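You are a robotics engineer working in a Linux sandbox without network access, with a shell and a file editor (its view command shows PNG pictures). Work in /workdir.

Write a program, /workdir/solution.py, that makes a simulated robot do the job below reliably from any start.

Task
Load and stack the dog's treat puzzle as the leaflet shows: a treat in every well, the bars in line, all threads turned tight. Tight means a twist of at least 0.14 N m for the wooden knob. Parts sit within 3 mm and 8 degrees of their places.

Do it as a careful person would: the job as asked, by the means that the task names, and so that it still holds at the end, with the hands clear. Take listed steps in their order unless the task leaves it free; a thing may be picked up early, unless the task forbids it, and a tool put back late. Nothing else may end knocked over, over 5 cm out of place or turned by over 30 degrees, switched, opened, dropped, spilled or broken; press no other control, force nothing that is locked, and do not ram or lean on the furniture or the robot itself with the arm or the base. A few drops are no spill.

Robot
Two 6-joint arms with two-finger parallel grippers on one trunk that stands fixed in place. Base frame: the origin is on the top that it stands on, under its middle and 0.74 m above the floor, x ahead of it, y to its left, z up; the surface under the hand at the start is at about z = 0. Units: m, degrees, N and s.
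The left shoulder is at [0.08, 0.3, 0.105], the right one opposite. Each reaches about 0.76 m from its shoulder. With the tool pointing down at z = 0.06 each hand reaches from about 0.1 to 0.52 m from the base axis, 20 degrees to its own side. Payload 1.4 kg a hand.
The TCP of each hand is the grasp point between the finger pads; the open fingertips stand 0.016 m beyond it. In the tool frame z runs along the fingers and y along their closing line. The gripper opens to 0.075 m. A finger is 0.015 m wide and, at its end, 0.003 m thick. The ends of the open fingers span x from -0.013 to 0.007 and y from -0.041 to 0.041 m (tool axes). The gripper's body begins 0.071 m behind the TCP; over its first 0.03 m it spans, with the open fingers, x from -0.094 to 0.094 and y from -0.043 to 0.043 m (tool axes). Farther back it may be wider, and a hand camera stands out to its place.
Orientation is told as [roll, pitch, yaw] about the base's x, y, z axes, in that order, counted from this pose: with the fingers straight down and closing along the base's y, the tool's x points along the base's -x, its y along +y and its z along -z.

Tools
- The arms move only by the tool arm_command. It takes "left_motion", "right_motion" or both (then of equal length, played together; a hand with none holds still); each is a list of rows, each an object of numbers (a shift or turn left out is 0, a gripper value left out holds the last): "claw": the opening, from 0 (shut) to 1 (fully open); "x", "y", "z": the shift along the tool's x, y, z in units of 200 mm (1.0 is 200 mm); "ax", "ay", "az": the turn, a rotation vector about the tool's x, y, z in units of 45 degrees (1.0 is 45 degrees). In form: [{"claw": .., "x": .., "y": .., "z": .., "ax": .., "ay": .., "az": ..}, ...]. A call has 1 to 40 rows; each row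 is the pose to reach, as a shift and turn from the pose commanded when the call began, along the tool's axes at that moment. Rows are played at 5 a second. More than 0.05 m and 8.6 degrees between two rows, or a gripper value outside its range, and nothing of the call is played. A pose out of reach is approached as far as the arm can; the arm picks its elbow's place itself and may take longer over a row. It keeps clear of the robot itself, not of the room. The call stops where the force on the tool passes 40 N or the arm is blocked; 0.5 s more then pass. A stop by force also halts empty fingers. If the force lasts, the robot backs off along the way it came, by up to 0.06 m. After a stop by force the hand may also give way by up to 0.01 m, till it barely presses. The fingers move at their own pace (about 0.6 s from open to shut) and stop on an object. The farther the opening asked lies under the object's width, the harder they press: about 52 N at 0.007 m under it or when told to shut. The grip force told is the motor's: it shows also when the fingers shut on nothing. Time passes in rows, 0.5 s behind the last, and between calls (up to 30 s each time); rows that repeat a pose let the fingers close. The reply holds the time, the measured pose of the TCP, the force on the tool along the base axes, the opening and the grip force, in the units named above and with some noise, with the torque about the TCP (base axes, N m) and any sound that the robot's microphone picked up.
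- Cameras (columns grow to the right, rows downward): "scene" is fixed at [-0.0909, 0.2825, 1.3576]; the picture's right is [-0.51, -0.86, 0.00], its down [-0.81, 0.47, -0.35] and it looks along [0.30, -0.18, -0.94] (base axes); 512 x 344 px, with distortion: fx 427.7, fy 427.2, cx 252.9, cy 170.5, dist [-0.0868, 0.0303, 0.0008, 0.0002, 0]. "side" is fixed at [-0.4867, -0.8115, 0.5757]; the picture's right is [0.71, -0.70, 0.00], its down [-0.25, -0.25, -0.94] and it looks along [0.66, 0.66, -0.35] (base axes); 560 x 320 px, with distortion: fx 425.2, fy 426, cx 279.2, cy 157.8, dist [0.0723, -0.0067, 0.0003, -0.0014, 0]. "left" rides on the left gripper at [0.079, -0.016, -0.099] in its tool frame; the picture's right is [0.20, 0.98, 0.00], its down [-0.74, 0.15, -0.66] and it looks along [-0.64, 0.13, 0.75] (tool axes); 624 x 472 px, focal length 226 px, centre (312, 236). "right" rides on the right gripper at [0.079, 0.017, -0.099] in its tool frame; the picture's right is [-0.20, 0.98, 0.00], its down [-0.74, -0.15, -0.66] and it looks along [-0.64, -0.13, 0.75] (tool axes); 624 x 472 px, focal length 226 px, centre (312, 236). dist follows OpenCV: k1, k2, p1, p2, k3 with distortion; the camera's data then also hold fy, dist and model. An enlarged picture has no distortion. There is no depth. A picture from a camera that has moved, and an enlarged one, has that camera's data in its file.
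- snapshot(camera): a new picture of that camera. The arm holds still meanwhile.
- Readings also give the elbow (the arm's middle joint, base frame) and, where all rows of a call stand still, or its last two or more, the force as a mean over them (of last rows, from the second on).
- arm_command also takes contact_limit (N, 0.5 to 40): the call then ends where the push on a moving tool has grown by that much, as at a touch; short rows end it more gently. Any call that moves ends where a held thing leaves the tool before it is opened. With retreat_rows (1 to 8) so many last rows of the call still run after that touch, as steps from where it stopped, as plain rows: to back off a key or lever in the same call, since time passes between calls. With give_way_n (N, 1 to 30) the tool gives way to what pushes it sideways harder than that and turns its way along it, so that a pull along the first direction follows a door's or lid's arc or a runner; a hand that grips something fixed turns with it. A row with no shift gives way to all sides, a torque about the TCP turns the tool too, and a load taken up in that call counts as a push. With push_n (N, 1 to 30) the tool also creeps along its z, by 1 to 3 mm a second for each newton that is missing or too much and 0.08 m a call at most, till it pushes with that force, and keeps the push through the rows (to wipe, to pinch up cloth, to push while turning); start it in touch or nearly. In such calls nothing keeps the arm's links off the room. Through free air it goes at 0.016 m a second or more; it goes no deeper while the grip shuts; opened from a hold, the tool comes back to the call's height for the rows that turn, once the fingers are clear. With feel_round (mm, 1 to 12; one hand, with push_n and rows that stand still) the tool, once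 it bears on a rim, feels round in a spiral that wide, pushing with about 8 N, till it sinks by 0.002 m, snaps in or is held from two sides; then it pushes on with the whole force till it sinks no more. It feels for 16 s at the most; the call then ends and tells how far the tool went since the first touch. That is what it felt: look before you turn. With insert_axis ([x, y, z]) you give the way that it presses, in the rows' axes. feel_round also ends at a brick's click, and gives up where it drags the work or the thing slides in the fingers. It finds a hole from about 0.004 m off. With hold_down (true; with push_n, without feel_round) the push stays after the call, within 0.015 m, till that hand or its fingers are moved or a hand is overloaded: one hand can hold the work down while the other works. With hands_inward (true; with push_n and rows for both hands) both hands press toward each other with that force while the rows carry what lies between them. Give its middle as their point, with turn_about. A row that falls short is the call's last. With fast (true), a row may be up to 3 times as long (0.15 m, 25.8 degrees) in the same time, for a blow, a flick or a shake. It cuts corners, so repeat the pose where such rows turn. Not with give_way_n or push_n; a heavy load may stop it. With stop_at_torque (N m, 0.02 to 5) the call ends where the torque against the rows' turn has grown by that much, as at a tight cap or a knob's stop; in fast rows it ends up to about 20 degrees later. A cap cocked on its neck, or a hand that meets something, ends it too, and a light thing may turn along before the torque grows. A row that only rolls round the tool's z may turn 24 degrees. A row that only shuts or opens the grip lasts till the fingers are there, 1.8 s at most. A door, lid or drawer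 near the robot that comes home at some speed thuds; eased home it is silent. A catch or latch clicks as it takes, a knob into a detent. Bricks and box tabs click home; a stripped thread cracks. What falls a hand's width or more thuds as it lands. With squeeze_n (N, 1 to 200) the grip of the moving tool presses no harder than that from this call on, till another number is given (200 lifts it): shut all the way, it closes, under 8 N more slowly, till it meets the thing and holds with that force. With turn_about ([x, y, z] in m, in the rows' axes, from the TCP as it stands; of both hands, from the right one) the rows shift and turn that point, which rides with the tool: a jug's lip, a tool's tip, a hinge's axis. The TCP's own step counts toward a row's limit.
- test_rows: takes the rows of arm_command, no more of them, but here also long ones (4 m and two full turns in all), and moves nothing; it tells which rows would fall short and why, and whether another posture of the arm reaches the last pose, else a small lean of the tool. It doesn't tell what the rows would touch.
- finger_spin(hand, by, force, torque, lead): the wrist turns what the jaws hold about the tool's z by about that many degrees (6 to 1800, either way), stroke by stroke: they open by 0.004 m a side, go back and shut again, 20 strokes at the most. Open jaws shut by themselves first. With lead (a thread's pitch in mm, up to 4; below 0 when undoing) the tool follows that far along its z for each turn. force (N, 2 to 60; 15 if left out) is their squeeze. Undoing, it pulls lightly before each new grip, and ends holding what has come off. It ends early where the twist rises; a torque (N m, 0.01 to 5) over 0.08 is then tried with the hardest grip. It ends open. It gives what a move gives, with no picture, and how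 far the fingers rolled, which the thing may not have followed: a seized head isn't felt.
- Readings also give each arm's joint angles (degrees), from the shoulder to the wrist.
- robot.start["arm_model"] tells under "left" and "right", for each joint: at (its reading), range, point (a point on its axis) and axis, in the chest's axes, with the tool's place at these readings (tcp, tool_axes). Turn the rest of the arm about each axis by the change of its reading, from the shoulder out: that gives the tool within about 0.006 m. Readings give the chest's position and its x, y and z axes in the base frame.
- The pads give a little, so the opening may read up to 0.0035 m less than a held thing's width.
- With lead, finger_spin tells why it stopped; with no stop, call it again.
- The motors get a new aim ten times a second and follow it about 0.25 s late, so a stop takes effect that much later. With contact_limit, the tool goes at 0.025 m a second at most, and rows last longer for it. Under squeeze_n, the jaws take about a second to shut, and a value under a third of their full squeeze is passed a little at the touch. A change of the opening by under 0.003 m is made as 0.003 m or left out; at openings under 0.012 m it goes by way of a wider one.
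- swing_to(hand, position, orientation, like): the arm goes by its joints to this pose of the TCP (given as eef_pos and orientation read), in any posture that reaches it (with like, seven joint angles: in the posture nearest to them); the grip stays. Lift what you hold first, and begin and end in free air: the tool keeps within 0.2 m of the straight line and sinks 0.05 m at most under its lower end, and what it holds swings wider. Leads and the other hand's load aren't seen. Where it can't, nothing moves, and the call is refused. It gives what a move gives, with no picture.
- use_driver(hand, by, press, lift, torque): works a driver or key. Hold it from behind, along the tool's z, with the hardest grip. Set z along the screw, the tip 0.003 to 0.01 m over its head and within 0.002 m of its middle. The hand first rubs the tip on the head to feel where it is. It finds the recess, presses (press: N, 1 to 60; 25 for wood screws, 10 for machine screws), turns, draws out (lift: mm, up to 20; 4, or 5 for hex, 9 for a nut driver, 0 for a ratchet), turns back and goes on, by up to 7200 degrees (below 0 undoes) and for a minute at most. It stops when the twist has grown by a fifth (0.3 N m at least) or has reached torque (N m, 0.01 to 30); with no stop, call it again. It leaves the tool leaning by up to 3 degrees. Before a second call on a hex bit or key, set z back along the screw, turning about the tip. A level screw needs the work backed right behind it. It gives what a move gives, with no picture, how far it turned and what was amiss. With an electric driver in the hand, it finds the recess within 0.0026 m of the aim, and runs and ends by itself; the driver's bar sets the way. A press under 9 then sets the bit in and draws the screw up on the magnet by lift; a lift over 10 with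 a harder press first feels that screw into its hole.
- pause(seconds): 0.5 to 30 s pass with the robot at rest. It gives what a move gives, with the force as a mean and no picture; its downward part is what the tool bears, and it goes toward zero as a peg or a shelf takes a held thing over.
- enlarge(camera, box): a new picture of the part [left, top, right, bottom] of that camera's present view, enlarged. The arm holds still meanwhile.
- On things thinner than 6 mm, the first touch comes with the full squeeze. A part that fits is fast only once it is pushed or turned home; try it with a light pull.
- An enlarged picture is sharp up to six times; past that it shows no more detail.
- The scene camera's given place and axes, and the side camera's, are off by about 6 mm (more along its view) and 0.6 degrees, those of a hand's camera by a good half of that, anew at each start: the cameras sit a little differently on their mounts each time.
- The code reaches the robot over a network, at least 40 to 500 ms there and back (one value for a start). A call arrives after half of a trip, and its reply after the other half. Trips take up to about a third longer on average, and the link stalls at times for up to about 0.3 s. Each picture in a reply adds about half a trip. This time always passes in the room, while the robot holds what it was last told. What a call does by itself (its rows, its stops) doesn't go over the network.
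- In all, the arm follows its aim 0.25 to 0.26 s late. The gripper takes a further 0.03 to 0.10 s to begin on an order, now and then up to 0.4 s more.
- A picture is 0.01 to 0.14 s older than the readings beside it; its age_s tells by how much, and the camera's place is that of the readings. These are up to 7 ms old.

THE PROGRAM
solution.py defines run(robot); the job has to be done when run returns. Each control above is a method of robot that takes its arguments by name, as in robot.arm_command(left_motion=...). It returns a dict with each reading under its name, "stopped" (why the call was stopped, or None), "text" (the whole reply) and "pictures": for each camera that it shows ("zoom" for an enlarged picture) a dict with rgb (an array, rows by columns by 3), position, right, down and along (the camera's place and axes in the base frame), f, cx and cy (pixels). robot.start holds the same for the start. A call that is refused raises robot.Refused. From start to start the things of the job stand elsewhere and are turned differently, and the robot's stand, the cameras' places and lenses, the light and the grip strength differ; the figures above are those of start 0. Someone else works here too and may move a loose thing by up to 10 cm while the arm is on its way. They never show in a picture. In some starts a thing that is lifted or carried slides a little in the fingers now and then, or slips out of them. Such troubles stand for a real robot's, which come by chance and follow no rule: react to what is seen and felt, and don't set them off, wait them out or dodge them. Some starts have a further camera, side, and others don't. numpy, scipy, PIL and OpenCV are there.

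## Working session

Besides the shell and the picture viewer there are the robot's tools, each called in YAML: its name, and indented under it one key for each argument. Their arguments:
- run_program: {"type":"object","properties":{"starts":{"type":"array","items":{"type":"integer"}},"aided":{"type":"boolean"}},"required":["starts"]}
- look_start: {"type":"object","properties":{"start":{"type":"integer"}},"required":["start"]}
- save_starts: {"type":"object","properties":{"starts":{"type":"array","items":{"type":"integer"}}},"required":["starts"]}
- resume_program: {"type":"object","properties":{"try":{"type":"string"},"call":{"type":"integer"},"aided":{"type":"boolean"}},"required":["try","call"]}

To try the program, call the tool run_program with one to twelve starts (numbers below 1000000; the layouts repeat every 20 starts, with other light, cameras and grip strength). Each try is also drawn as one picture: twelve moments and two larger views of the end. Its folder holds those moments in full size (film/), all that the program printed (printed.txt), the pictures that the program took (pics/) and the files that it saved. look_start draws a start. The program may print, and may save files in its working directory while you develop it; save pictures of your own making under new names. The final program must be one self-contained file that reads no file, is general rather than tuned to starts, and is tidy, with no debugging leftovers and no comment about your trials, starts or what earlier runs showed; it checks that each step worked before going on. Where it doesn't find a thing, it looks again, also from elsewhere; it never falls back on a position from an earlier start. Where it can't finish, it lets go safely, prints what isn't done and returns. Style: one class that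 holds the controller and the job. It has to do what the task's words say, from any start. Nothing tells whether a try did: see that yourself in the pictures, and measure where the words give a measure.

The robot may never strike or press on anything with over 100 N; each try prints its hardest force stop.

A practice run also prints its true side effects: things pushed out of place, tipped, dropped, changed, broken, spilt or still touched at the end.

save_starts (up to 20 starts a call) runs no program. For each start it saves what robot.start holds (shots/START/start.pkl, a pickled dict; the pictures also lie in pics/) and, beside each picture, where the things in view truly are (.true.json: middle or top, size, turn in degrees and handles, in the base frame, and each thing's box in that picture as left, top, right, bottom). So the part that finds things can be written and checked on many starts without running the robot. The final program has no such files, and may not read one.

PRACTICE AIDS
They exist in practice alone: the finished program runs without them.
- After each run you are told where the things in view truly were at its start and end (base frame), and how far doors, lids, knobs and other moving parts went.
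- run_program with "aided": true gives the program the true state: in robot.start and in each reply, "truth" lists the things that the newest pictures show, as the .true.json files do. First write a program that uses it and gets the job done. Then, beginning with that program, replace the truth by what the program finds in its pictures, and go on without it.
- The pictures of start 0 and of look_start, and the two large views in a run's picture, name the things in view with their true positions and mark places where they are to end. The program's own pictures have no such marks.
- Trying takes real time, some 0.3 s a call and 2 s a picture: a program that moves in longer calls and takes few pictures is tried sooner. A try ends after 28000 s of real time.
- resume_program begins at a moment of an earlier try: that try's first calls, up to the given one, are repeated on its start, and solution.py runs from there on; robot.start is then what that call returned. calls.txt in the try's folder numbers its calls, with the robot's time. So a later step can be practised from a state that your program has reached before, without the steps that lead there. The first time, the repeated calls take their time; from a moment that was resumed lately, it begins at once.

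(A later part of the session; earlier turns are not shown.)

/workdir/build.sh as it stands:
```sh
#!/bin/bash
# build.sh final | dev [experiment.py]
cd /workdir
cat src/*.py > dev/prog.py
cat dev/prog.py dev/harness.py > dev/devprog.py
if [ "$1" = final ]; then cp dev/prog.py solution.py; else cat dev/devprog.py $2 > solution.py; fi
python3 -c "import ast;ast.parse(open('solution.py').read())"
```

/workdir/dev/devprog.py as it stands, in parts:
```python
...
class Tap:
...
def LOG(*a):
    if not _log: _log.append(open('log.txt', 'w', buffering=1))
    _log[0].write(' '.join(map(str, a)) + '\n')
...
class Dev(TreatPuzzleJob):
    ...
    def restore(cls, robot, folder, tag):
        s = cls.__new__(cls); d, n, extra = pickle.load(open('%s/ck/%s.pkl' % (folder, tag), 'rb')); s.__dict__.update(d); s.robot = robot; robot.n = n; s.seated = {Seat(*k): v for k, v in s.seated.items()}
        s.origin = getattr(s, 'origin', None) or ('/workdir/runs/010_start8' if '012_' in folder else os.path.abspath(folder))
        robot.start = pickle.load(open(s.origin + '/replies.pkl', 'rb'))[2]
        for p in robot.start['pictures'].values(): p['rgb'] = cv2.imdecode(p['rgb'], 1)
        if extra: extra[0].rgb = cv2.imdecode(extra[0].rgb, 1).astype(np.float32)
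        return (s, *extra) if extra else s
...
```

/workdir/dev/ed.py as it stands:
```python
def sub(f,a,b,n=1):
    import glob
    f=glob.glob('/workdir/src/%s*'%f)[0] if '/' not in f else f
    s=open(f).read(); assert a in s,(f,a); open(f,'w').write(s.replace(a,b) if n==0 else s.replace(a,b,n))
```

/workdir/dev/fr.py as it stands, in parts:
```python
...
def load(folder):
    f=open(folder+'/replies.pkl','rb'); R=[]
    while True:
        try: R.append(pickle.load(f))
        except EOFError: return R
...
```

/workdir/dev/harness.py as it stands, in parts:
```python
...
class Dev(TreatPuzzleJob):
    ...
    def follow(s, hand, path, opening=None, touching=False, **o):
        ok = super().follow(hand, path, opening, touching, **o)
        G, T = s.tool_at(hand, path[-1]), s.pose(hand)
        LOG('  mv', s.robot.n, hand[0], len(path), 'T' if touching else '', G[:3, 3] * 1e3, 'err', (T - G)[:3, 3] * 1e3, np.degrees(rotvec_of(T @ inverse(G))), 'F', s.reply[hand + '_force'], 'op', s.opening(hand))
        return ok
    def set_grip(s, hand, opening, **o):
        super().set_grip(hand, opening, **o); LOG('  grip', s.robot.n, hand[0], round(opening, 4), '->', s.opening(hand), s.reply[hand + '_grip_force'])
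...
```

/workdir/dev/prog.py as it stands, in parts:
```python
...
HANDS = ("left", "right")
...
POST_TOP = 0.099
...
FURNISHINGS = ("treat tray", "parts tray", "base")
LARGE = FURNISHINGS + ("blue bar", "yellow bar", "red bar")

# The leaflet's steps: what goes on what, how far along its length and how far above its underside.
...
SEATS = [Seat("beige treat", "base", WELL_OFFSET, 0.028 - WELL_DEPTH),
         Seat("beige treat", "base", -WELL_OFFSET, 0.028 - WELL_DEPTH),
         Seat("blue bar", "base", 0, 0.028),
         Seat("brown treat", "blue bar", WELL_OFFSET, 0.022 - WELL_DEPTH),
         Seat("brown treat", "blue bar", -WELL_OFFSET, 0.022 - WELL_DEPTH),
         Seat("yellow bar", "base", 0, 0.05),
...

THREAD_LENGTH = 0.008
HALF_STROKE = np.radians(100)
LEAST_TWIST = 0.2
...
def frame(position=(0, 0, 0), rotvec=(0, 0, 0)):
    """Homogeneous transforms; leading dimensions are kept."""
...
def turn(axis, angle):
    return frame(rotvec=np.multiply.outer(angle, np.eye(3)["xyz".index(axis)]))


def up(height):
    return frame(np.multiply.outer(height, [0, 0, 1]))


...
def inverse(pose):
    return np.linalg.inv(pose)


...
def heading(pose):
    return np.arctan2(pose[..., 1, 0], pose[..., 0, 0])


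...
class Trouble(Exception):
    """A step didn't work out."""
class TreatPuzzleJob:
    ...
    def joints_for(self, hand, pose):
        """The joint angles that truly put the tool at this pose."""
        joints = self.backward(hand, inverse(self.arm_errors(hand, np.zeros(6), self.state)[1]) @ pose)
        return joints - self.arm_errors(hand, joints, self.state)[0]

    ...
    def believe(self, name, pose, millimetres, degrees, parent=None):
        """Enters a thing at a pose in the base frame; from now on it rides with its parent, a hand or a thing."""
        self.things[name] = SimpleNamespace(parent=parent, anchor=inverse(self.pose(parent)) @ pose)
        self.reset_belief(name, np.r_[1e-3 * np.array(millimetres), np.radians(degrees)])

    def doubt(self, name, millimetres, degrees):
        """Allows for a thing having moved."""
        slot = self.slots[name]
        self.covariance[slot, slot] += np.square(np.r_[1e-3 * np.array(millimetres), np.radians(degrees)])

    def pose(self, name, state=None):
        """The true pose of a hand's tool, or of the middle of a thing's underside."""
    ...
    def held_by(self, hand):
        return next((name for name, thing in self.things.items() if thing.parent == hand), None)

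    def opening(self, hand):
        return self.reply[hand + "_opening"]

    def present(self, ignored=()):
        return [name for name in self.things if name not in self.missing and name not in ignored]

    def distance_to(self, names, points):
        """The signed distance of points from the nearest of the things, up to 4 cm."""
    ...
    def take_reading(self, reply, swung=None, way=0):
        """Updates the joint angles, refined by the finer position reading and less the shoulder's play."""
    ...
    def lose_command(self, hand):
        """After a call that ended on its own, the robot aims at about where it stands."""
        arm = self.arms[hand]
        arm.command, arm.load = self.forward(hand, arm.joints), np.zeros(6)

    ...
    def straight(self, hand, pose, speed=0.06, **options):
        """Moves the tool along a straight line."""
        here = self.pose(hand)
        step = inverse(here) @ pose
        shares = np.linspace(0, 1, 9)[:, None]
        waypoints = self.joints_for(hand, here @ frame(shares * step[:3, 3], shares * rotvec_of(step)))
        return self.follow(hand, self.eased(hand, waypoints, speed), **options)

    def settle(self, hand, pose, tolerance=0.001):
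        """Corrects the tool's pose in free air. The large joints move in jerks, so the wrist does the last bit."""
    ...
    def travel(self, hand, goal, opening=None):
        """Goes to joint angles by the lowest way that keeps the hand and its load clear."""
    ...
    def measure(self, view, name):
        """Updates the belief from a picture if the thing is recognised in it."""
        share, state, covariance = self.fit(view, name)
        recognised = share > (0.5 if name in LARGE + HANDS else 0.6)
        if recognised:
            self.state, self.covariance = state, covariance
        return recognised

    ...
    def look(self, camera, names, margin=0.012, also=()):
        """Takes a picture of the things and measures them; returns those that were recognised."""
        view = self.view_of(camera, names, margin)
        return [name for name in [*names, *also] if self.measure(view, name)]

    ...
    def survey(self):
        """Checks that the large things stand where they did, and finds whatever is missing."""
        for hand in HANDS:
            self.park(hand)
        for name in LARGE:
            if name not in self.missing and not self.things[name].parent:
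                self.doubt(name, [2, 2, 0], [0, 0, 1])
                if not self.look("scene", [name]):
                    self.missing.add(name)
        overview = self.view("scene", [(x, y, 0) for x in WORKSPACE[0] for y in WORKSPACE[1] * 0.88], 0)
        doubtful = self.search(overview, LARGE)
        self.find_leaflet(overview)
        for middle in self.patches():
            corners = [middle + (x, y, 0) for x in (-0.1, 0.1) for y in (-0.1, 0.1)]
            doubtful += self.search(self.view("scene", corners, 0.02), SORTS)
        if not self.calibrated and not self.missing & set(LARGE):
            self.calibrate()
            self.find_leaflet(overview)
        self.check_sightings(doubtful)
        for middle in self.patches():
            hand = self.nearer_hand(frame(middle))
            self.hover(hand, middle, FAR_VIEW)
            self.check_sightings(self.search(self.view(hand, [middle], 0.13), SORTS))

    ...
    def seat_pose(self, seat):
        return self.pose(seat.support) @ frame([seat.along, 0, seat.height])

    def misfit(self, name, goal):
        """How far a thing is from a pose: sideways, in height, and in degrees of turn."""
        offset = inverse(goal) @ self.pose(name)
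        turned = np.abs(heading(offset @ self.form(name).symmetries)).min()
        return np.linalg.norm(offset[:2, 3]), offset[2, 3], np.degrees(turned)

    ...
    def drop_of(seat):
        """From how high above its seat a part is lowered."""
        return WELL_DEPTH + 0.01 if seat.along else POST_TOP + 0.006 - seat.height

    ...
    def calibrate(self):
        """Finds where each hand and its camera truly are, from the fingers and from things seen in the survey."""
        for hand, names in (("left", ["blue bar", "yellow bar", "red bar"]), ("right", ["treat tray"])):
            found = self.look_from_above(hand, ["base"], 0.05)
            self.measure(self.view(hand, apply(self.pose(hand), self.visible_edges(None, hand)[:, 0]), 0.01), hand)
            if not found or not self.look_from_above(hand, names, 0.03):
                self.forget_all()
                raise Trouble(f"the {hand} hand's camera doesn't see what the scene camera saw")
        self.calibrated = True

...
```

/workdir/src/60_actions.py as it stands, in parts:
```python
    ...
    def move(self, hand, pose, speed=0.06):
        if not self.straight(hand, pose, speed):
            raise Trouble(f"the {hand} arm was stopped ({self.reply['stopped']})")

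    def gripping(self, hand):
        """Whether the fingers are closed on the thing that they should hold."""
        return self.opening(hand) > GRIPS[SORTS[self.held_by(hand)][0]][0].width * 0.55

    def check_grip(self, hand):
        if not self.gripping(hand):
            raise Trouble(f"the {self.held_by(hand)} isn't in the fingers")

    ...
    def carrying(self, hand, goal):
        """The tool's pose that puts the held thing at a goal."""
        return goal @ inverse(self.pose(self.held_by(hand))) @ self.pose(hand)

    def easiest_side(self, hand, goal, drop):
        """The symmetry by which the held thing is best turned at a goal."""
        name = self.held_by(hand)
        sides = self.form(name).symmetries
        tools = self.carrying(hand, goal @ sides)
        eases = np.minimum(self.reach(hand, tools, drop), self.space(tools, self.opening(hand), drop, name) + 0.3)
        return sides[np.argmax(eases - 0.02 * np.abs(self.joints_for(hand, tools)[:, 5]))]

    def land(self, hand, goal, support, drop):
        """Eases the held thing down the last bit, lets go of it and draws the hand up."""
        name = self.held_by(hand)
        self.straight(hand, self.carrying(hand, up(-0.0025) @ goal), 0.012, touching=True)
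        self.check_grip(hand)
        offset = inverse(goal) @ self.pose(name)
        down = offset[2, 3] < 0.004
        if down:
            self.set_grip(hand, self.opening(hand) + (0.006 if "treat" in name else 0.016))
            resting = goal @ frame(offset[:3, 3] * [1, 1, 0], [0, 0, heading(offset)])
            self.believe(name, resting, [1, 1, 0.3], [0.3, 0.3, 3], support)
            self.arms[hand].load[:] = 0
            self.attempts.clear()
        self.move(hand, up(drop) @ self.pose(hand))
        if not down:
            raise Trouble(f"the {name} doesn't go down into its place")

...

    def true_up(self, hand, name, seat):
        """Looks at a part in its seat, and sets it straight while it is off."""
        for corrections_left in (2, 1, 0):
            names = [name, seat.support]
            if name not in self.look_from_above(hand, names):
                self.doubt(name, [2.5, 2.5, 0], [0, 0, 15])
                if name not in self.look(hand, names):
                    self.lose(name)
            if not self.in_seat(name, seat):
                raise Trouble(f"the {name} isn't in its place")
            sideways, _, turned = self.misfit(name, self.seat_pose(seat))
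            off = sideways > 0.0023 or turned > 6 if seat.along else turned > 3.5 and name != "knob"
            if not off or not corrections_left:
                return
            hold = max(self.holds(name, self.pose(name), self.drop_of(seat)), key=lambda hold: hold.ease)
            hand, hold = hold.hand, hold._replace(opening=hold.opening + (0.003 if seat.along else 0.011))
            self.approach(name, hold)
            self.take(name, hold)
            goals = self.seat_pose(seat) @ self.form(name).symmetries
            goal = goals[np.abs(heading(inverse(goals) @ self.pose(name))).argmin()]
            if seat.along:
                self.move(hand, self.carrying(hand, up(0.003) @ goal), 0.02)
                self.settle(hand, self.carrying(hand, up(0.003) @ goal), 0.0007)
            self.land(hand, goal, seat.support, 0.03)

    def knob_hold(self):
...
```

```bash
cd /workdir && python3 - <<'E'
import sys,re; sys.path.insert(0,'dev')
from ed import sub
s=open('src/60_actions.py').read()
a=s.index('    def land('); b=s.index('    def true_up(')
s=s[:a]+'''    def sink(self, hand, goal, radii=()):
        """Lowers the held thing to a goal, circling under a light push where it catches; tells if it got there."""
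        name, pressed = self.held_by(hand), self.carrying(hand, up(-0.0025) @ goal)
        self.straight(hand, pressed, 0.02, touching=True)
        for radius in radii:
            if self.gripping(hand) and self.misfit(name, goal)[1] > 0.0025:
                angles = np.linspace(0, 4 * np.pi, 25)
                spiral = radius * np.minimum(2 * np.sin(angles / 4), 1) * [np.cos(angles), np.sin(angles), 0 * angles]
                self.follow(hand, self.joints_for(hand, frame(spiral.T) @ pressed), touching=True)
        self.check_grip(hand)
        return self.misfit(name, goal)[1] < 0.0025

    def release(self, hand, goal, support, rise):
        """Lets go of a thing that has come down at a goal, and draws the hand up."""
        name = self.held_by(hand)
        offset = inverse(goal) @ self.pose(name)
        self.set_grip(hand, self.opening(hand) + (0.006 if "treat" in name else 0.016))
        resting = goal @ frame(offset[:3, 3] * [1, 1, 0], [0, 0, heading(offset)])
        self.believe(name, resting, [1, 1, 0.3], [0.3, 0.3, 3], support)
        self.arms[hand].load[:] = 0
        self.move(hand, up(rise) @ self.pose(hand))

    def put_down(self, hand, goal):
        """Sets the held thing down in the open."""
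        if self.misfit(self.held_by(hand), goal)[0] > 0.008:
            self.travel(hand, self.joints_for(hand, self.carrying(hand, up(0.025) @ goal)))
            self.settle(hand, self.carrying(hand, up(0.023) @ goal), 0.0015)
        self.sink(hand, goal)
        self.release(hand, goal, None, 0.03)

    def sight_in(self, hand):
        """Measures how the part sits in the fingers and where the puzzle stands under it."""
        name = self.held_by(hand)
        self.check_grip(hand)
        self.doubt(name, [1, 0.1, 1], [0.5, 2, 0.5])
        if not self.look(hand, [name]):
            self.doubt(name, [5, 0.3, 3], [1, 10, 1])
            if not self.look(hand, [name], 0.02):
                raise Trouble(f"the {name} has shifted in the fingers")
        self.doubt("base", [0.5, 0.5, 0], [0, 0, 0.3])
        stack = [other for other in self.seated.values() if other in LARGE]
        if not self.look(hand, ["base"] + stack[-1:]):
            raise Trouble("the puzzle isn't where it was")

    def place(self, hand, seat):
        """Carries the held part over its seat, measures both there, and lowers it."""
        name, drop = self.held_by(hand), self.drop_of(seat)
        side = self.easiest_side(hand, self.seat_pose(seat), drop)
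        # A treat may catch on the well's rim, the others on the post's tip and on its shoulder.
        catches = [0.0065] if seat.along else [height - seat.height for height in (POST_TOP - 0.005, POST_TOP - 0.018)]

        def goal(height):
            return up(height) @ self.seat_pose(seat) @ side

        for _ in range(3):
            # From a little to its side, the camera sees past the post and past the part itself.
            aside = frame([0, np.sign(self.mounts[hand][1, 3]) * (self.opening(hand) + 0.003), 0])
            self.travel(hand, self.joints_for(hand, self.carrying(hand, goal(drop + 0.004)) @ aside))
            self.sight_in(hand)
            self.move(hand, self.carrying(hand, goal(drop)))
            self.settle(hand, self.carrying(hand, goal(drop - 0.001)))
            rest = THREAD_LENGTH if name == "knob" else 0
            if all(self.sink(hand, goal(height), SEARCH_RADII) for height in catches if height > rest + 0.001):
                if seat.along:
                    self.settle(hand, self.carrying(hand, goal(0.003)))
                if self.sink(hand, goal(rest), SEARCH_RADII):
                    self.attempts.clear()
                    self.release(hand, goal(rest), seat.support, drop)
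                    return
            self.move(hand, self.carrying(hand, goal(drop + 0.004)), 0.03)
        raise Trouble(f"the {name} doesn't go down into its place")

'''+s[b:]
s=s.replace('''            self.land(hand, goal, seat.support, 0.03)
''','''            self.sink(hand, goal)
            self.release(hand, goal, seat.support, 0.03)
''')
open('src/60_actions.py','w').write(s)
sub('00','THREAD_LENGTH = 0.008\n','SEARCH_RADII = (0.002, 0.0035)\nTHREAD_LENGTH = 0.008\n')
sub('00','''LARGE = FURNISHINGS + ("blue bar", "yellow bar", "red bar")
''','''BARS = ("blue bar", "yellow bar", "red bar")
LARGE = FURNISHINGS + BARS
''')
sub('30','share > (0.5 if name in LARGE + HANDS else 0.6)','share > (0.7 if name in BARS else 0.52)')
sub('70','("left", ["blue bar", "yellow bar", "red bar"])','("left", BARS)')
sub('40','''                if not self.look("scene", [name]):
                    self.missing.add(name)
''','''                if not self.look("scene", [name]):
                    self.missing.update(other for other in self.present() if not self.things[other].parent
                                        and self.distance_to([name], self.pose(other)[None, :3, 3]) < 0.005)
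''')
sub('dev/harness.py',"'land', ","'sink', ")
E
grep -n "attempts" src/*.py; ./build.sh dev
```

```text
src/10_core.py:12:        self.attempts = Counter()
src/50_plan.py:57:                    holds.append(Hold(eases[play, i, side] - 0.02 * i - 0.2 * self.attempts[key],
src/60_actions.py:74:            self.attempts[hold.key] += 0.5
src/60_actions.py:77:        self.attempts[hold.key] += 0.5
src/60_actions.py:161:                    self.attempts.clear()
```

```bash
cd /workdir && python3 - <<'E'
import sys,re; sys.path.insert(0,'dev')
from ed import sub
sub('40','''                    self.missing.update(other for other in self.present() if not self.things[other].parent
                                        and self.distance_to([name], self.pose(other)[None, :3, 3]) < 0.005)
''','''                    contents = [other for other in self.present(self.seated.values())
                                if self.distance_to([name], self.pose(other)[None, :3, 3]) < 0.003]
                    self.missing.update([name], contents)
''')
E
cat > dev/r.py <<'E'
def run(robot):
    j = Dev.restore(Tap(robot), '/workdir/runs/019_start13', 'f254b')[0]; j.save_fits=False
    seat=SEATS[-1]; hand='right'; drop=j.drop_of(seat); side=j.easiest_side(hand,j.seat_pose(seat),drop)
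    for off in [(0,0),(1.5,0),(0,1.5),(-1.5,0),(0,-1.5),(2.5,0),(0,2.5),(-2.5,0),(0,-2.5),(0,0)]:
        goal=lambda h: frame([off[0]/1e3,off[1]/1e3,h])@j.seat_pose(seat)@side
        j.move(hand,j.carrying(hand,goal(drop))); j.settle(hand,j.carrying(hand,goal(drop-.001)))
        n=j.robot.n
        ok=j.sink(hand,goal(THREAD_LENGTH),SEARCH_RADII)
        LOG('=',off,ok,j.robot.n-n,(j.pose('knob')-j.seat_pose(seat))[:3,3]*1e3)
        j.move(hand,up(.012)@j.pose(hand))
    aside = frame([0, np.sign(j.mounts[hand][1, 3]) * (j.opening(hand) + 0.003), 0])
    j.travel(hand, j.joints_for(hand, j.carrying(hand, goal(drop + 0.004)) @ aside)); j.sight_in(hand)
E
./build.sh dev dev/r.py; ls runs/019_start13/ck | grep 254
```

```text
f254.pkl
f254b.pkl
```

resume_program:
  try: "019_start13"
  call: 254
  aided: true

```text
start 13: the program ran to its end; ended at 705 s after 67 calls; force stops 0; side effects: dp knob is still touched; picture: runs/020_start13/film.png
truly, at the start (base frame, m): treat puzzle base middle [0.403, -0.006, 0.049], turned -106.0 degrees; beige dog treat middle [0.41, -0.205, 0.011], turned -64.0 degrees; beige dog treat middle [0.296, -0.321, 0.011], turned -95.0 degrees; blue treat bar middle [0.38, 0.28, 0.015], turned -90.0 degrees; brown dog treat middle [0.275, -0.228, 0.011], turned 126.0 degrees; brown dog treat middle [0.348, -0.325, 0.011], turned -86.0 degrees; yellow treat bar middle [0.465, 0.28, 0.015], turned -90.0 degrees; green dog treat middle [0.348, -0.229, 0.011], turned -95.0 degrees; green dog treat middle [0.424, -0.351, 0.011], turned 14.0 degrees; red cover bar middle [0.295, 0.28, 0.011], turned -90.0 degrees; wooden knob middle [0.452, -0.275, 0.02], turned 90.0 degrees; puzzle parts tray middle [0.38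, 0.28, 0.007], turned -90.0 degrees; dog treat tray middle [0.37, -0.275, 0.007], turned -90.0 degrees; leaflet middle [0.623, -0.086, 0.133], turned -91.0 degrees
truly, at the end (base frame, m): treat puzzle base middle [0.403, -0.006, 0.049], turned -106.0 degrees; beige dog treat middle [0.421, 0.058, 0.018], turned 73.0 degrees; beige dog treat middle [0.383, -0.072, 0.018], turned -106.0 degrees; blue treat bar middle [0.403, -0.006, 0.039], turned -106.0 degrees; brown dog treat middle [0.383, -0.072, 0.04], turned -110.0 degrees; brown dog treat middle [0.422, 0.06, 0.04], turned 75.0 degrees; yellow treat bar middle [0.402, -0.006, 0.061], turned -106.0 degrees; green dog treat middle [0.42, 0.06, 0.062], turned -105.0 degrees; green dog treat middle [0.383, -0.071, 0.062], turned 73.0 degrees; red cover bar middle [0.403, -0.006, 0.079], turned -106.0 degrees; wooden knob middle [0.378, 0.022, 0.13], turned 145.0 degrees; leaflet middle [0.623, -0.086, 0.133], turned -91.0 degrees; puzzle parts tray middle [0.38, 0.28, 0.007], turned -90.0 degrees; dog treat tray middle [0.37, -0.275, 0.007], turned -90.0 degrees
```

```bash
cd /workdir && ./L 020_13 "^= |see|!!"; ./L 020_13 "mv" 1 22
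```

```text
= (0, 0) True 1 [0.1 -0.3 8.4]
= (1.5, 0) False 3 [1.1 0.8 12.1]
= (0, 1.5) True 1 [-0.2 -0.1 8.8]
= (-1.5, 0) True 3 [-0.7 -0. 8.2]
= (0, -1.5) True 2 [-0.2 -0.4 8.3]
= (2.5, 0) False 3 [1.5 1.6 12.6]
= (0, 2.5) False 3 [0.3 4.1 12.5]
= (-2.5, 0) False 3 [-1.3 3.7 12.4]
= (0, -2.5) False 3 [1.6 0.5 12.3]
= (0, 0) True 1 [-0.6 -0. 8.7]
 see 320 r knob 51 q=0.82 [377.5 23.5 114.6] [0.6 44.2] moved [-0. 0. 0.1] vs truth [-0.6 1.4 0.6] yaw 79.2 tilt 1
 see 321 r base 109 q=0.74 [403.1 -3.9 -0.1] [0.1 73.9] moved [0. -0. 0.1] vs truth [0.1 2. 0.4] yaw -0.1 tilt 0
 see 321 r red bar 84 q=0.81 [402.7 -4.6 72. ] [0.2 74. ] moved [0. -0.2 0.2] vs truth [-0.3 1.4 0. ] yaw -0.0 tilt 0
 mv 255 r 6 [400. -7.1 127.3] err [-1. 0.5 -1.2] [-0.2 0.1 0.2] F [0.0, 0.2, 1.0] op 0.0345
 mv 256 r 1 [400. -7.2 126.2] err [0.2 0.9 -0.1] [0.2 -0. 0.1] F [1.6, 0.9, 1.4] op 0.0345
 mv 257 r 6 T [400. -7.1 113.8] err [0.1 -0.5 2.8] [0.4 -0.2 0. ] F [-1.0, 0.6, 0.8] op 0.0345
 mv 258 r 3 [400.1 -7.6 128.7] err [1.5 1.4 -0.5] [0.1 -0.1 0. ] F [-1.6, -1.1, -1.2] op 0.0345
 mv 259 r 1 [401.5 -7.1 127.3] err [0.4 0.1 1. ] [-0. -0.1 -0.1] F [0.1, -0.1, -0.2] op 0.0345
 mv 260 r 1 [401.7 -7.3 125.7] err [-0.3 0. -0.1] [-0. 0.1 0. ] F [3.1, 2.0, 1.8] op 0.0345
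 mv 261 r 5 T [401.5 -7.1 113.8] err [-0.3 -0.2 7.5] [0.4 -0.5 -0. ] F [1.8, 3.5, 3.3] op 0.0345
 mv 262 r 25 T [401.5 -7.2 113.8] err [-0.1 -0.4 6.7] [0.6 -0.3 0.1] F [-3.4, -4.0, 0.0] op 0.0345
 mv 263 r 25 T [401.5 -7.2 113.8] err [-0.5 0.4 6.5] [1.2 -0.3 0.2] F [-0.5, -1.7, 3.6] op 0.0345
 mv 264 r 3 [401. -6.8 132.3] err [-0.2 -0.2 -2.3] [-0.2 0.2 0.1] F [-3.8, -3.0, -2.1] op 0.0345
 mv 265 r 1 [400. -5.7 127.3] err [1.7 -1.5 1. ] [0.3 -0.1 0. ] F [-3.1, -4.8, -2.6] op 0.0345
 mv 266 r 1 [399.6 -6. 127.1] err [-0.1 -0.2 -0. ] [0.1 0.2 0.2] F [2.6, 1.6, 1.7] op 0.0345
 mv 267 r 6 T [400. -5.6 113.8] err [-0.3 -1.6 3.3] [0. -0.1 -0.4] F [4.4, 3.0, 1.9] op 0.0345
 mv 268 r 3 [399.7 -7.2 129.1] err [0.6 0.5 -5.9] [-0.6 0.7 0.1] F [0.4, 1.6, -1.5] op 0.0345
 mv 269 r 1 [398.5 -7.1 127.3] err [-0.2 -0.6 2.7] [0.3 -0.3 -0.2] F [4.9, 4.2, 3.0] op 0.0345
 mv 270 r 1 [398.6 -7.6 126.1] err [-0. -0.3 2.2] [0.2 -0.4 -0. ] F [0.7, 0.3, 1.2] op 0.0345
 mv 271 r 1 [399.5 -7.2 126.4] err [0.7 0.6 -0.5] [-0.1 0.1 -0. ] F [-4.0, -2.8, -2.5] op 0.0345
 mv 272 r 1 [398.5 -7.2 125.6] err [-0.1 -0.4 0.1] [-0.1 -0. -0. ] F [-1.1, -1.7, -0.6] op 0.0345
 mv 273 r 5 T [398.5 -7.1 113.8] err [-0.7 -1.4 7.5] [0.3 -0.5 -0.2] F [3.4, 3.1, 4.4] op 0.0345
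 mv 274 r 25 T [398.5 -7.2 113.8] err [-0.5 -0.2 6.7] [0.3 -0.7 -0.1] F [-3.7, -2.8, 0.1] op 0.0345
 mv 275 r 25 T [398.5 -7.2 113.8] err [0.6 -0.2 2.7] [0.5 -0.6 -0.3] F [0.7, 0.1, 1.6] op 0.0345
 mv 276 r 3 [399.1 -7.4 128.5] err [0.4 0.4 -5.6] [-0.4 0.5 -0. ] F [-1.8, -1.3, -2.6] op 0.0345
```

```bash
cd /workdir && cat > dev/r.py <<'E'
def run(robot):
    j = Dev.restore(Tap(robot), '/workdir/runs/019_start13', 'f254b')[0]; j.save_fits=False
    seat=SEATS[-1]; hand='right'; drop=j.drop_of(seat); side=j.easiest_side(hand,j.seat_pose(seat),drop)
    for off in [(1.5,0),(-1.5,0),(2.5,0),(0,2.5),(-2.5,0),(0,-2.5),(0,0)]:
        goal=lambda h: frame([off[0]/1e3,off[1]/1e3,h])@j.seat_pose(seat)@side
        j.move(hand,j.carrying(hand,goal(drop))); j.settle(hand,j.carrying(hand,goal(drop-.001)))
        n=j.robot.n
        ok=j.sink(hand,goal(THREAD_LENGTH))
        LOG('=',off,ok,j.robot.n-n,(j.pose('knob')-j.seat_pose(seat))[:3,3]*1e3)
        t=j.reply['time_s']
        j.take_reading(j.robot.arm_command(right_motion=[{}]*3,push_n=4,feel_round=4,insert_axis=(-j.pose(hand)[2,:3]).tolist()))
        if off==(1.5,0): LOG('=',j.reply['text'].replace('\n',' | '))
        j.lose_command(hand)
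        LOG('=   felt',j.reply['time_s']-t,(j.pose('knob')-j.seat_pose(seat))[:3,3]*1e3,j.reply['right_force'])
        j.move(hand,up(.012)@j.pose(hand))
    aside = frame([0, np.sign(j.mounts[hand][1, 3]) * (j.opening(hand) + 0.003), 0])
    j.travel(hand, j.joints_for(hand, j.carrying(hand, goal(drop + 0.004)) @ aside)); j.sight_in(hand)
E
./build.sh dev dev/r.py
```

```text
(no output)
```

resume_program:
  try: "019_start13"
  call: 254
  aided: true

```text
start 13: the program ran to its end; ended at 743 s after 63 calls; force stops 0; side effects: dp knob is still touched; picture: runs/021_start13/film.png
truly, at the start (base frame, m): treat puzzle base middle [0.403, -0.006, 0.049], turned -106.0 degrees; beige dog treat middle [0.41, -0.205, 0.011], turned -64.0 degrees; beige dog treat middle [0.296, -0.321, 0.011], turned -95.0 degrees; blue treat bar middle [0.38, 0.28, 0.015], turned -90.0 degrees; brown dog treat middle [0.275, -0.228, 0.011], turned 126.0 degrees; brown dog treat middle [0.348, -0.325, 0.011], turned -86.0 degrees; yellow treat bar middle [0.465, 0.28, 0.015], turned -90.0 degrees; green dog treat middle [0.348, -0.229, 0.011], turned -95.0 degrees; green dog treat middle [0.424, -0.351, 0.011], turned 14.0 degrees; red cover bar middle [0.295, 0.28, 0.011], turned -90.0 degrees; wooden knob middle [0.452, -0.275, 0.02], turned 90.0 degrees; puzzle parts tray middle [0.38, 0.28, 0.007], turned -90.0 degrees; dog treat tray middle [0.37, -0.275, 0.007], turned -90.0 degrees; leaflet middle [0.623, -0.086, 0.133], turned -91.0 degrees
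truly, at the end (base frame, m): treat puzzle base middle [0.403, -0.006, 0.049], turned -106.0 degrees; blue treat bar middle [0.403, -0.006, 0.039], turned -106.0 degrees; yellow treat bar middle [0.403, -0.006, 0.061], turned -106.0 degrees; red cover bar middle [0.403, -0.006, 0.079], turned -106.0 degrees; wooden knob middle [0.372, 0.006, 0.103], turned 145.0 degrees; leaflet middle [0.623, -0.086, 0.133], turned -91.0 degrees; dog treat tray middle [0.37, -0.275, 0.007], turned -90.0 degrees; puzzle parts tray middle [0.38, 0.28, 0.007], turned -90.0 degrees
```

```bash
cd /workdir && W=330 ./L 021_13 "^= |see|!!"; ./L 021_13 "mv" 1 12
```

```text
= (1.5, 0) False 1 [1.3 1.4 13.1]
 !! 262 arm_command {'stopped': 'stopped in row 3 (right hand): it sank and bears again, or is held from two sides; the commanded pose is now the measured one', 'the right tool went since the first touch': [-0.001, -0.0015, -0.0065], 'stopped in row 3 (right hand)': 'it sank and bears again, or is held from two sides; the comman
= time_s: 573.0 | left_eef_pos: [0.039, 0.5173, 0.1642] | left_orientation: [0.3, -3.0, 95.6] | left_force: [-0.8, 0.8, -0.9] | left_mean force: [0.54, 2.7, 1.47] | left_torque: [0.01, -0.04, -0.03] | left_opening: 0.0745 | left_grip_force: 0.1 | left_joint angles: [-95.3, -4.3, 0.0, 99.4, 81.9, 90.4, 0.3] | left_elbow: [0.06, 0
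= felt 13.399999999999977 [2.7 1.8 7.5] [0.3, -0.1, 1.8]
= (-1.5, 0) False 1 [-2.3 -1.4 12.7]
 !! 268 arm_command {'the right tool went since the first touch': [0.0009, 0.0006, -0.0013]}
= felt 17.399999999999977 [0.1 -0.1 10.6] [0.6, 1.7, 10.0]
= (2.5, 0) False 1 [1.5 -2. 11.5]
 !! 277 arm_command {'the right tool went since the first touch': [0.0006, -0.0003, -0.0007]}
= felt 17.0 [2.5 -1.5 10.9] [1.3, 1.4, 7.6]
= (0, 2.5) False 1 [-2.9 -2.7 12.4]
 !! 286 arm_command {'the right tool went since the first touch': [0.0006, -0.0002, -0.0013]}
= felt 17.100000000000023 [-2. -1.7 10.9] [3.5, 2.4, 6.3]
= (-2.5, 0) False 1 [-7. -6.9 12. ]
 !! 295 arm_command {'the right tool went since the first touch': [0.001, 0.0008, -0.0012]}
= felt 17.100000000000023 [-4.9 -5.8 10.7] [-1.7, -0.3, 5.6]
= (0, -2.5) False 1 [-0.2 -6.4 11.7]
 !! 304 arm_command {'the right tool went since the first touch': [0.0006, 0.0005, -0.0011]}
= felt 16.899999999999977 [1.5 -5.1 10.2] [0.8, 2.5, 8.3]
= (0, 0) False 1 [-4.9 -5.1 11.7]
 !! 313 arm_command {'the right tool went since the first touch': [0.0007, 0.0004, -0.0014]}
= felt 17.0 [-2.9 -4.3 10.2] [1.1, 2.9, 7.8]
 see 316 r knob 52 q=0.78 [369.7 6.1 87.2] [4.7 43.7] moved [-0.2 -0.1 2. ] vs truth [-1.5 1.1 0.2] yaw 78.7 tilt 5
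 see 317 r base 104 q=0.87 [402.8 -3.9 -0.1] [0.1 73.8] moved [-0.8 -0. 0. ] vs truth [-0.2 2.1 0.4] yaw -0.2 tilt 0
 see 317 r red bar 64 q=0.85 [402.3 -4.3 71.9] [0.4 73.8] moved [-0. 0.1 -0.3] vs truth [-0.6 1.7 -0.1] yaw -0.2 tilt 0
 mv 255 r 6 [401.5 -7.1 127.3] err [-1.9 0.1 -3.8] [-0.2 0.4 0. ] F [-2.4, -0.7, -0.4] op 0.0345
 mv 256 r 1 [400.8 -6. 125.8] err [-0.3 -0.1 -1.3] [-0.1 0.1 -0.1] F [-0.9, -0.3, -2.5] op 0.0345
 mv 257 r 1 [400.7 -6.1 125.6] err [-0.1 -0.2 -1.1] [-0.1 0. 0. ] F [-0.5, 0.0, -2.0] op 0.0345
 mv 258 r 1 [401.2 -5.7 125.7] err [1.3 1.3 4.4] [0.4 -0.4 -0.1] F [2.0, 2.1, 1.8] op 0.0345
 mv 259 r 1 [400.2 -6.4 125.7] err [-0.9 -1.2 -2.2] [-0.3 0.3 -0. ] F [-0.8, -0.5, 0.2] op 0.0345
 mv 260 r 1 [400.5 -6.6 125.6] err [-1. -0.9 -1.8] [-0.3 0.3 -0. ] F [0.6, -1.4, -1.2] op 0.0345
 mv 261 r 5 T [401.5 -7.1 113.8] err [-0.3 1.2 7.5] [0.6 -0.3 0.1] F [4.6, 4.8, 5.2] op 0.0345
 mv 263 r 4 [400.2 -7.5 126.8] err [-0.9 -0.7 -4.2] [-0.5 0.6 -0. ] F [-1.1, -1.5, -1.9] op 0.0345
 mv 264 r 4 [398.5 -7.1 127.3] err [0.4 -1.3 -2.7] [-0.2 0.2 -0.1] F [-6.1, -5.0, -4.2] op 0.0345
 mv 265 r 1 [398.7 -7.1 125.5] err [1. -0.3 1.5] [0.1 0. -0.1] F [-2.9, -2.3, -2.0] op 0.0345
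 mv 266 r 1 [398.5 -7.2 127. ] err [0.3 -0.6 -0. ] [-0.2 -0.1 -0.1] F [-0.6, 0.1, 0.3] op 0.0345
 mv 267 r 6 T [398.5 -7.1 113.8] err [-1. -1.5 7.2] [0.4 -0.4 -0.1] F [3.6, 2.1, 3.7] op 0.0345
```

```bash
cd /workdir && cat > dev/r.py <<'E'
def run(robot):
    j = Dev.restore(Tap(robot), '/workdir/runs/019_start13', 'f254b')[0]; j.save_fits=False
    seat=SEATS[-1]; hand='right'; drop=j.drop_of(seat); side=j.easiest_side(hand,j.seat_pose(seat),drop)
    P=lambda:(j.pose('knob')-j.seat_pose(seat))[:3,3]*1e3
    for mode in ('spiral','tap'):
      for off in [(1.5,0),(0,1.5),(-1.5,0),(0,-1.5),(2.2,0),(0,2.2),(-2.2,0),(0,-2.2)]:
        goal=lambda h: frame([off[0]/1e3,off[1]/1e3,h])@j.seat_pose(seat)@side
        j.move(hand,j.carrying(hand,goal(drop))); j.settle(hand,j.carrying(hand,goal(drop-.001)))
        n=j.robot.n; G=goal(THREAD_LENGTH)
        ok=j.sink(hand,G); out=[P()]
        for k in range(1,4 if mode=='spiral' else 9):
            if ok: break
            if mode=='spiral':
                a=np.linspace(0,6*np.pi,37); sp=.003*np.minimum(1.2*np.sin(a/6),1)*np.array([np.cos(a+k),np.sin(a+k),0*a])
                j.follow(hand,j.joints_for(hand,frame(sp.T)@j.carrying(hand,up(.0025)@G)),touching=True); out.append(P())
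                ok=j.sink(hand,G)
            else:
                sh=frame(.0007*np.sqrt(k)*np.array([np.cos(2.4*k),np.sin(2.4*k),0]))
                A=j.carrying(hand,up(.008)@sh@G); j.move(hand,A); j.settle(hand,A,.0007)
                ok=j.sink(hand,sh@G); out.append(P()[:2])
        LOG('=',mode,off,ok,j.robot.n-n,*out)
        j.move(hand,up(.014)@j.pose(hand))
    aside = frame([0, np.sign(j.mounts[hand][1, 3]) * (j.opening(hand) + 0.003), 0])
    j.travel(hand, j.joints_for(hand, j.carrying(hand, goal(drop + 0.004)) @ aside)); j.sight_in(hand)
E
./build.sh dev dev/r.py
```

```text
(no output)
```

resume_program:
  try: "019_start13"
  call: 254

```text
start 13: the program ran to its end; ended at 912 s after 211 calls; force stops 0; side effects: dp knob is still touched; picture: runs/022_start13/film.png
truly, at the start (base frame, m): treat puzzle base middle [0.403, -0.006, 0.049], turned -106.0 degrees; beige dog treat middle [0.41, -0.205, 0.011], turned -64.0 degrees; beige dog treat middle [0.296, -0.321, 0.011], turned -95.0 degrees; blue treat bar middle [0.38, 0.28, 0.015], turned -90.0 degrees; brown dog treat middle [0.275, -0.228, 0.011], turned 126.0 degrees; brown dog treat middle [0.348, -0.325, 0.011], turned -86.0 degrees; yellow treat bar middle [0.465, 0.28, 0.015], turned -90.0 degrees; green dog treat middle [0.348, -0.229, 0.011], turned -95.0 degrees; green dog treat middle [0.424, -0.351, 0.011], turned 14.0 degrees; red cover bar middle [0.295, 0.28, 0.011], turned -90.0 degrees; wooden knob middle [0.452, -0.275, 0.02], turned 90.0 degrees; puzzle parts tray middle [0.38, 0.28, 0.007], turned -90.0 degrees; dog treat tray middle [0.37, -0.275, 0.007], turned -90.0 degrees; leaflet middle [0.623, -0.086, 0.133], turned -91.0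 degrees
truly, at the end (base frame, m): treat puzzle base middle [0.403, -0.006, 0.049], turned -106.0 degrees; blue treat bar middle [0.403, -0.007, 0.039], turned -106.0 degrees; yellow treat bar middle [0.402, -0.006, 0.061], turned -106.0 degrees; red cover bar middle [0.402, -0.006, 0.079], turned -106.0 degrees; wooden knob middle [0.378, 0.019, 0.125], turned 145.0 degrees; leaflet middle [0.623, -0.086, 0.133], turned -91.0 degrees; puzzle parts tray middle [0.38, 0.28, 0.007], turned -90.0 degrees; dog treat tray middle [0.37, -0.275, 0.007], turned -90.0 degrees
```

```bash
cd /workdir && W=200 ./L 022_13 "^= |see|!!"
```

```text
= spiral (1.5, 0) True 1 [0.1 -0.3 8.7]
= spiral (0, 1.5) True 3 [0.2 1.6 13.2] [0.2 -0.1 12. ]
= spiral (-1.5, 0) True 1 [-0.3 0.5 9.1]
= spiral (0, -1.5) True 1 [0.5 -0.6 9.9]
= spiral (2.2, 0) False 7 [3.6 0.8 13.8] [4.3 -1.4 12.8] [2.5 1.2 13.9] [2.3 0.9 13.6]
= spiral (0, 2.2) False 7 [0.8 1.1 13.1] [2.1 0.9 12.9] [-0.5 1.9 13.6] [-0.3 1.4 13.1]
= spiral (-2.2, 0) True 3 [-2.6 -0.1 13.2] [-1.4 0.7 11.2]
= spiral (0, -2.2) True 3 [-0.5 -2.3 13.2] [0. -1.9 12.5]
= tap (1.5, 0) True 5 [1.4 -0.5 13.6] [-0.4 -0.2]
= tap (0, 1.5) True 1 [-0.5 -0.2 9.1]
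= tap (-1.5, 0) True 1 [-0.4 -0.1 9.3]
= tap (0, -1.5) True 1 [-0.3 -0.6 9.3]
= tap (2.2, 0) False 35 [2.2 -0.1 13.3] [2.3 0.6] [3.4 0.1] [4.4 1.6] [1.5 -0.7] [4.6 0.8] [4.4 2.4] [2.4 -0.6] [4.6 1.7]
= tap (0, 2.2) False 43 [1. 2. 12.9] [0.6 3.5] [-0.1 1.8] [0.7 3.9] [-0. 2.9] [2.4 2. ] [0.5 4.4] [-1. 1.4] [1.9 3.4]
= tap (-2.2, 0) True 20 [-2.5 -0.2 12.7] [-2.2 0.6] [-1.9 -0.5] [-0.8 1.3] [-2.1 0.3] [-0.2 -0.6]
= tap (0, -2.2) True 7 [0.5 -1.7 12.2] [-0.1 -1.1]
 see 464 r knob 53 q=0.80 [377.2 20.1 110.5] [0.2 44. ] moved [-0.1 -0. -1. ] 
 see 465 r base 112 q=0.74 [403.1 -3.9 -0.1] [0.1 73.9] moved [-0. -0.1 0.3] 
 see 465 r red bar 84 q=0.80 [402.4 -4.6 72. ] [0.2 74. ] moved [-0.1 -0.1 0.1] 
```

```bash
cd /workdir && python3 - <<'E'
import sys,re; sys.path.insert(0,'dev')
from ed import sub
s=open('src/60_actions.py').read()
a=s.index('    def sink('); b=s.index('    def release(')
s=s[:a]+'''    def sink(self, hand, goal, tries=1):
        """Lowers the held thing to a goal, aiming a little differently each time it catches; tells if it got there."""
        height = 0
        for count in range(tries):
            aim = self.carrying(hand, goal @ turn("z", 2.4 * count) @ frame([0.0005 * np.sqrt(count), 0, 0])
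                                @ turn("z", -2.4 * count))
            if count:
                self.move(hand, up(height + 0.004) @ aim)
                self.settle(hand, up(height + 0.004) @ aim, 0.0008)
            self.straight(hand, up(-0.0025) @ aim, 0.02, touching=True)
            self.check_grip(hand)
            height = self.misfit(self.held_by(hand), goal)[1]
            if height < 0.003:
                return True
        return False

'''+s[b:]
s=s.replace('''            if all(self.sink(hand, goal(height), SEARCH_RADII) for height in catches if height > rest + 0.001):
                if seat.along:
                    self.settle(hand, self.carrying(hand, goal(0.003)))
                if self.sink(hand, goal(rest), SEARCH_RADII):
                    self.attempts.clear()
                    self.release(hand, goal(rest), seat.support, drop)
                    return
''','''            if self.insert(hand, goal(0), seat):
                self.attempts.clear()
                self.release(hand, goal(THREAD_LENGTH if name == "knob" else 0), seat.support, drop)
                return
''').replace('''            rest = THREAD_LENGTH if name == "knob" else 0
''','').replace('''        # A treat may catch on the well's rim, the others on the post's tip and on its shoulder.
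        catches = [0.0065] if seat.along else [height - seat.height for height in (POST_TOP - 0.005, POST_TOP - 0.018)]
''','').replace('''    def place(self''','''    def insert(self, hand, goal, seat):
        """Lowers the held part past a well's rim, or past the post's tip and shoulder; tells if it went in."""
        if seat.along:
            if not self.sink(hand, up(0.0065) @ goal):
                return False
            self.settle(hand, self.carrying(hand, up(0.003) @ goal))
            return self.sink(hand, goal)
        if seat.part == "knob":
            return self.sink(hand, up(THREAD_LENGTH) @ goal, 6)
        past_tip, past_shoulder = up(POST_TOP - seat.height - np.array([0.005, 0.018])) @ goal
        return self.sink(hand, past_tip, 2) and self.sink(hand, past_shoulder, 4) and self.sink(hand, goal)

    def place(self''')
open('src/60_actions.py','w').write(s)
sub('00','SEARCH_RADII = (0.002, 0.0035)\n','')
E
./build.sh dev
```

```text
(no output)
```

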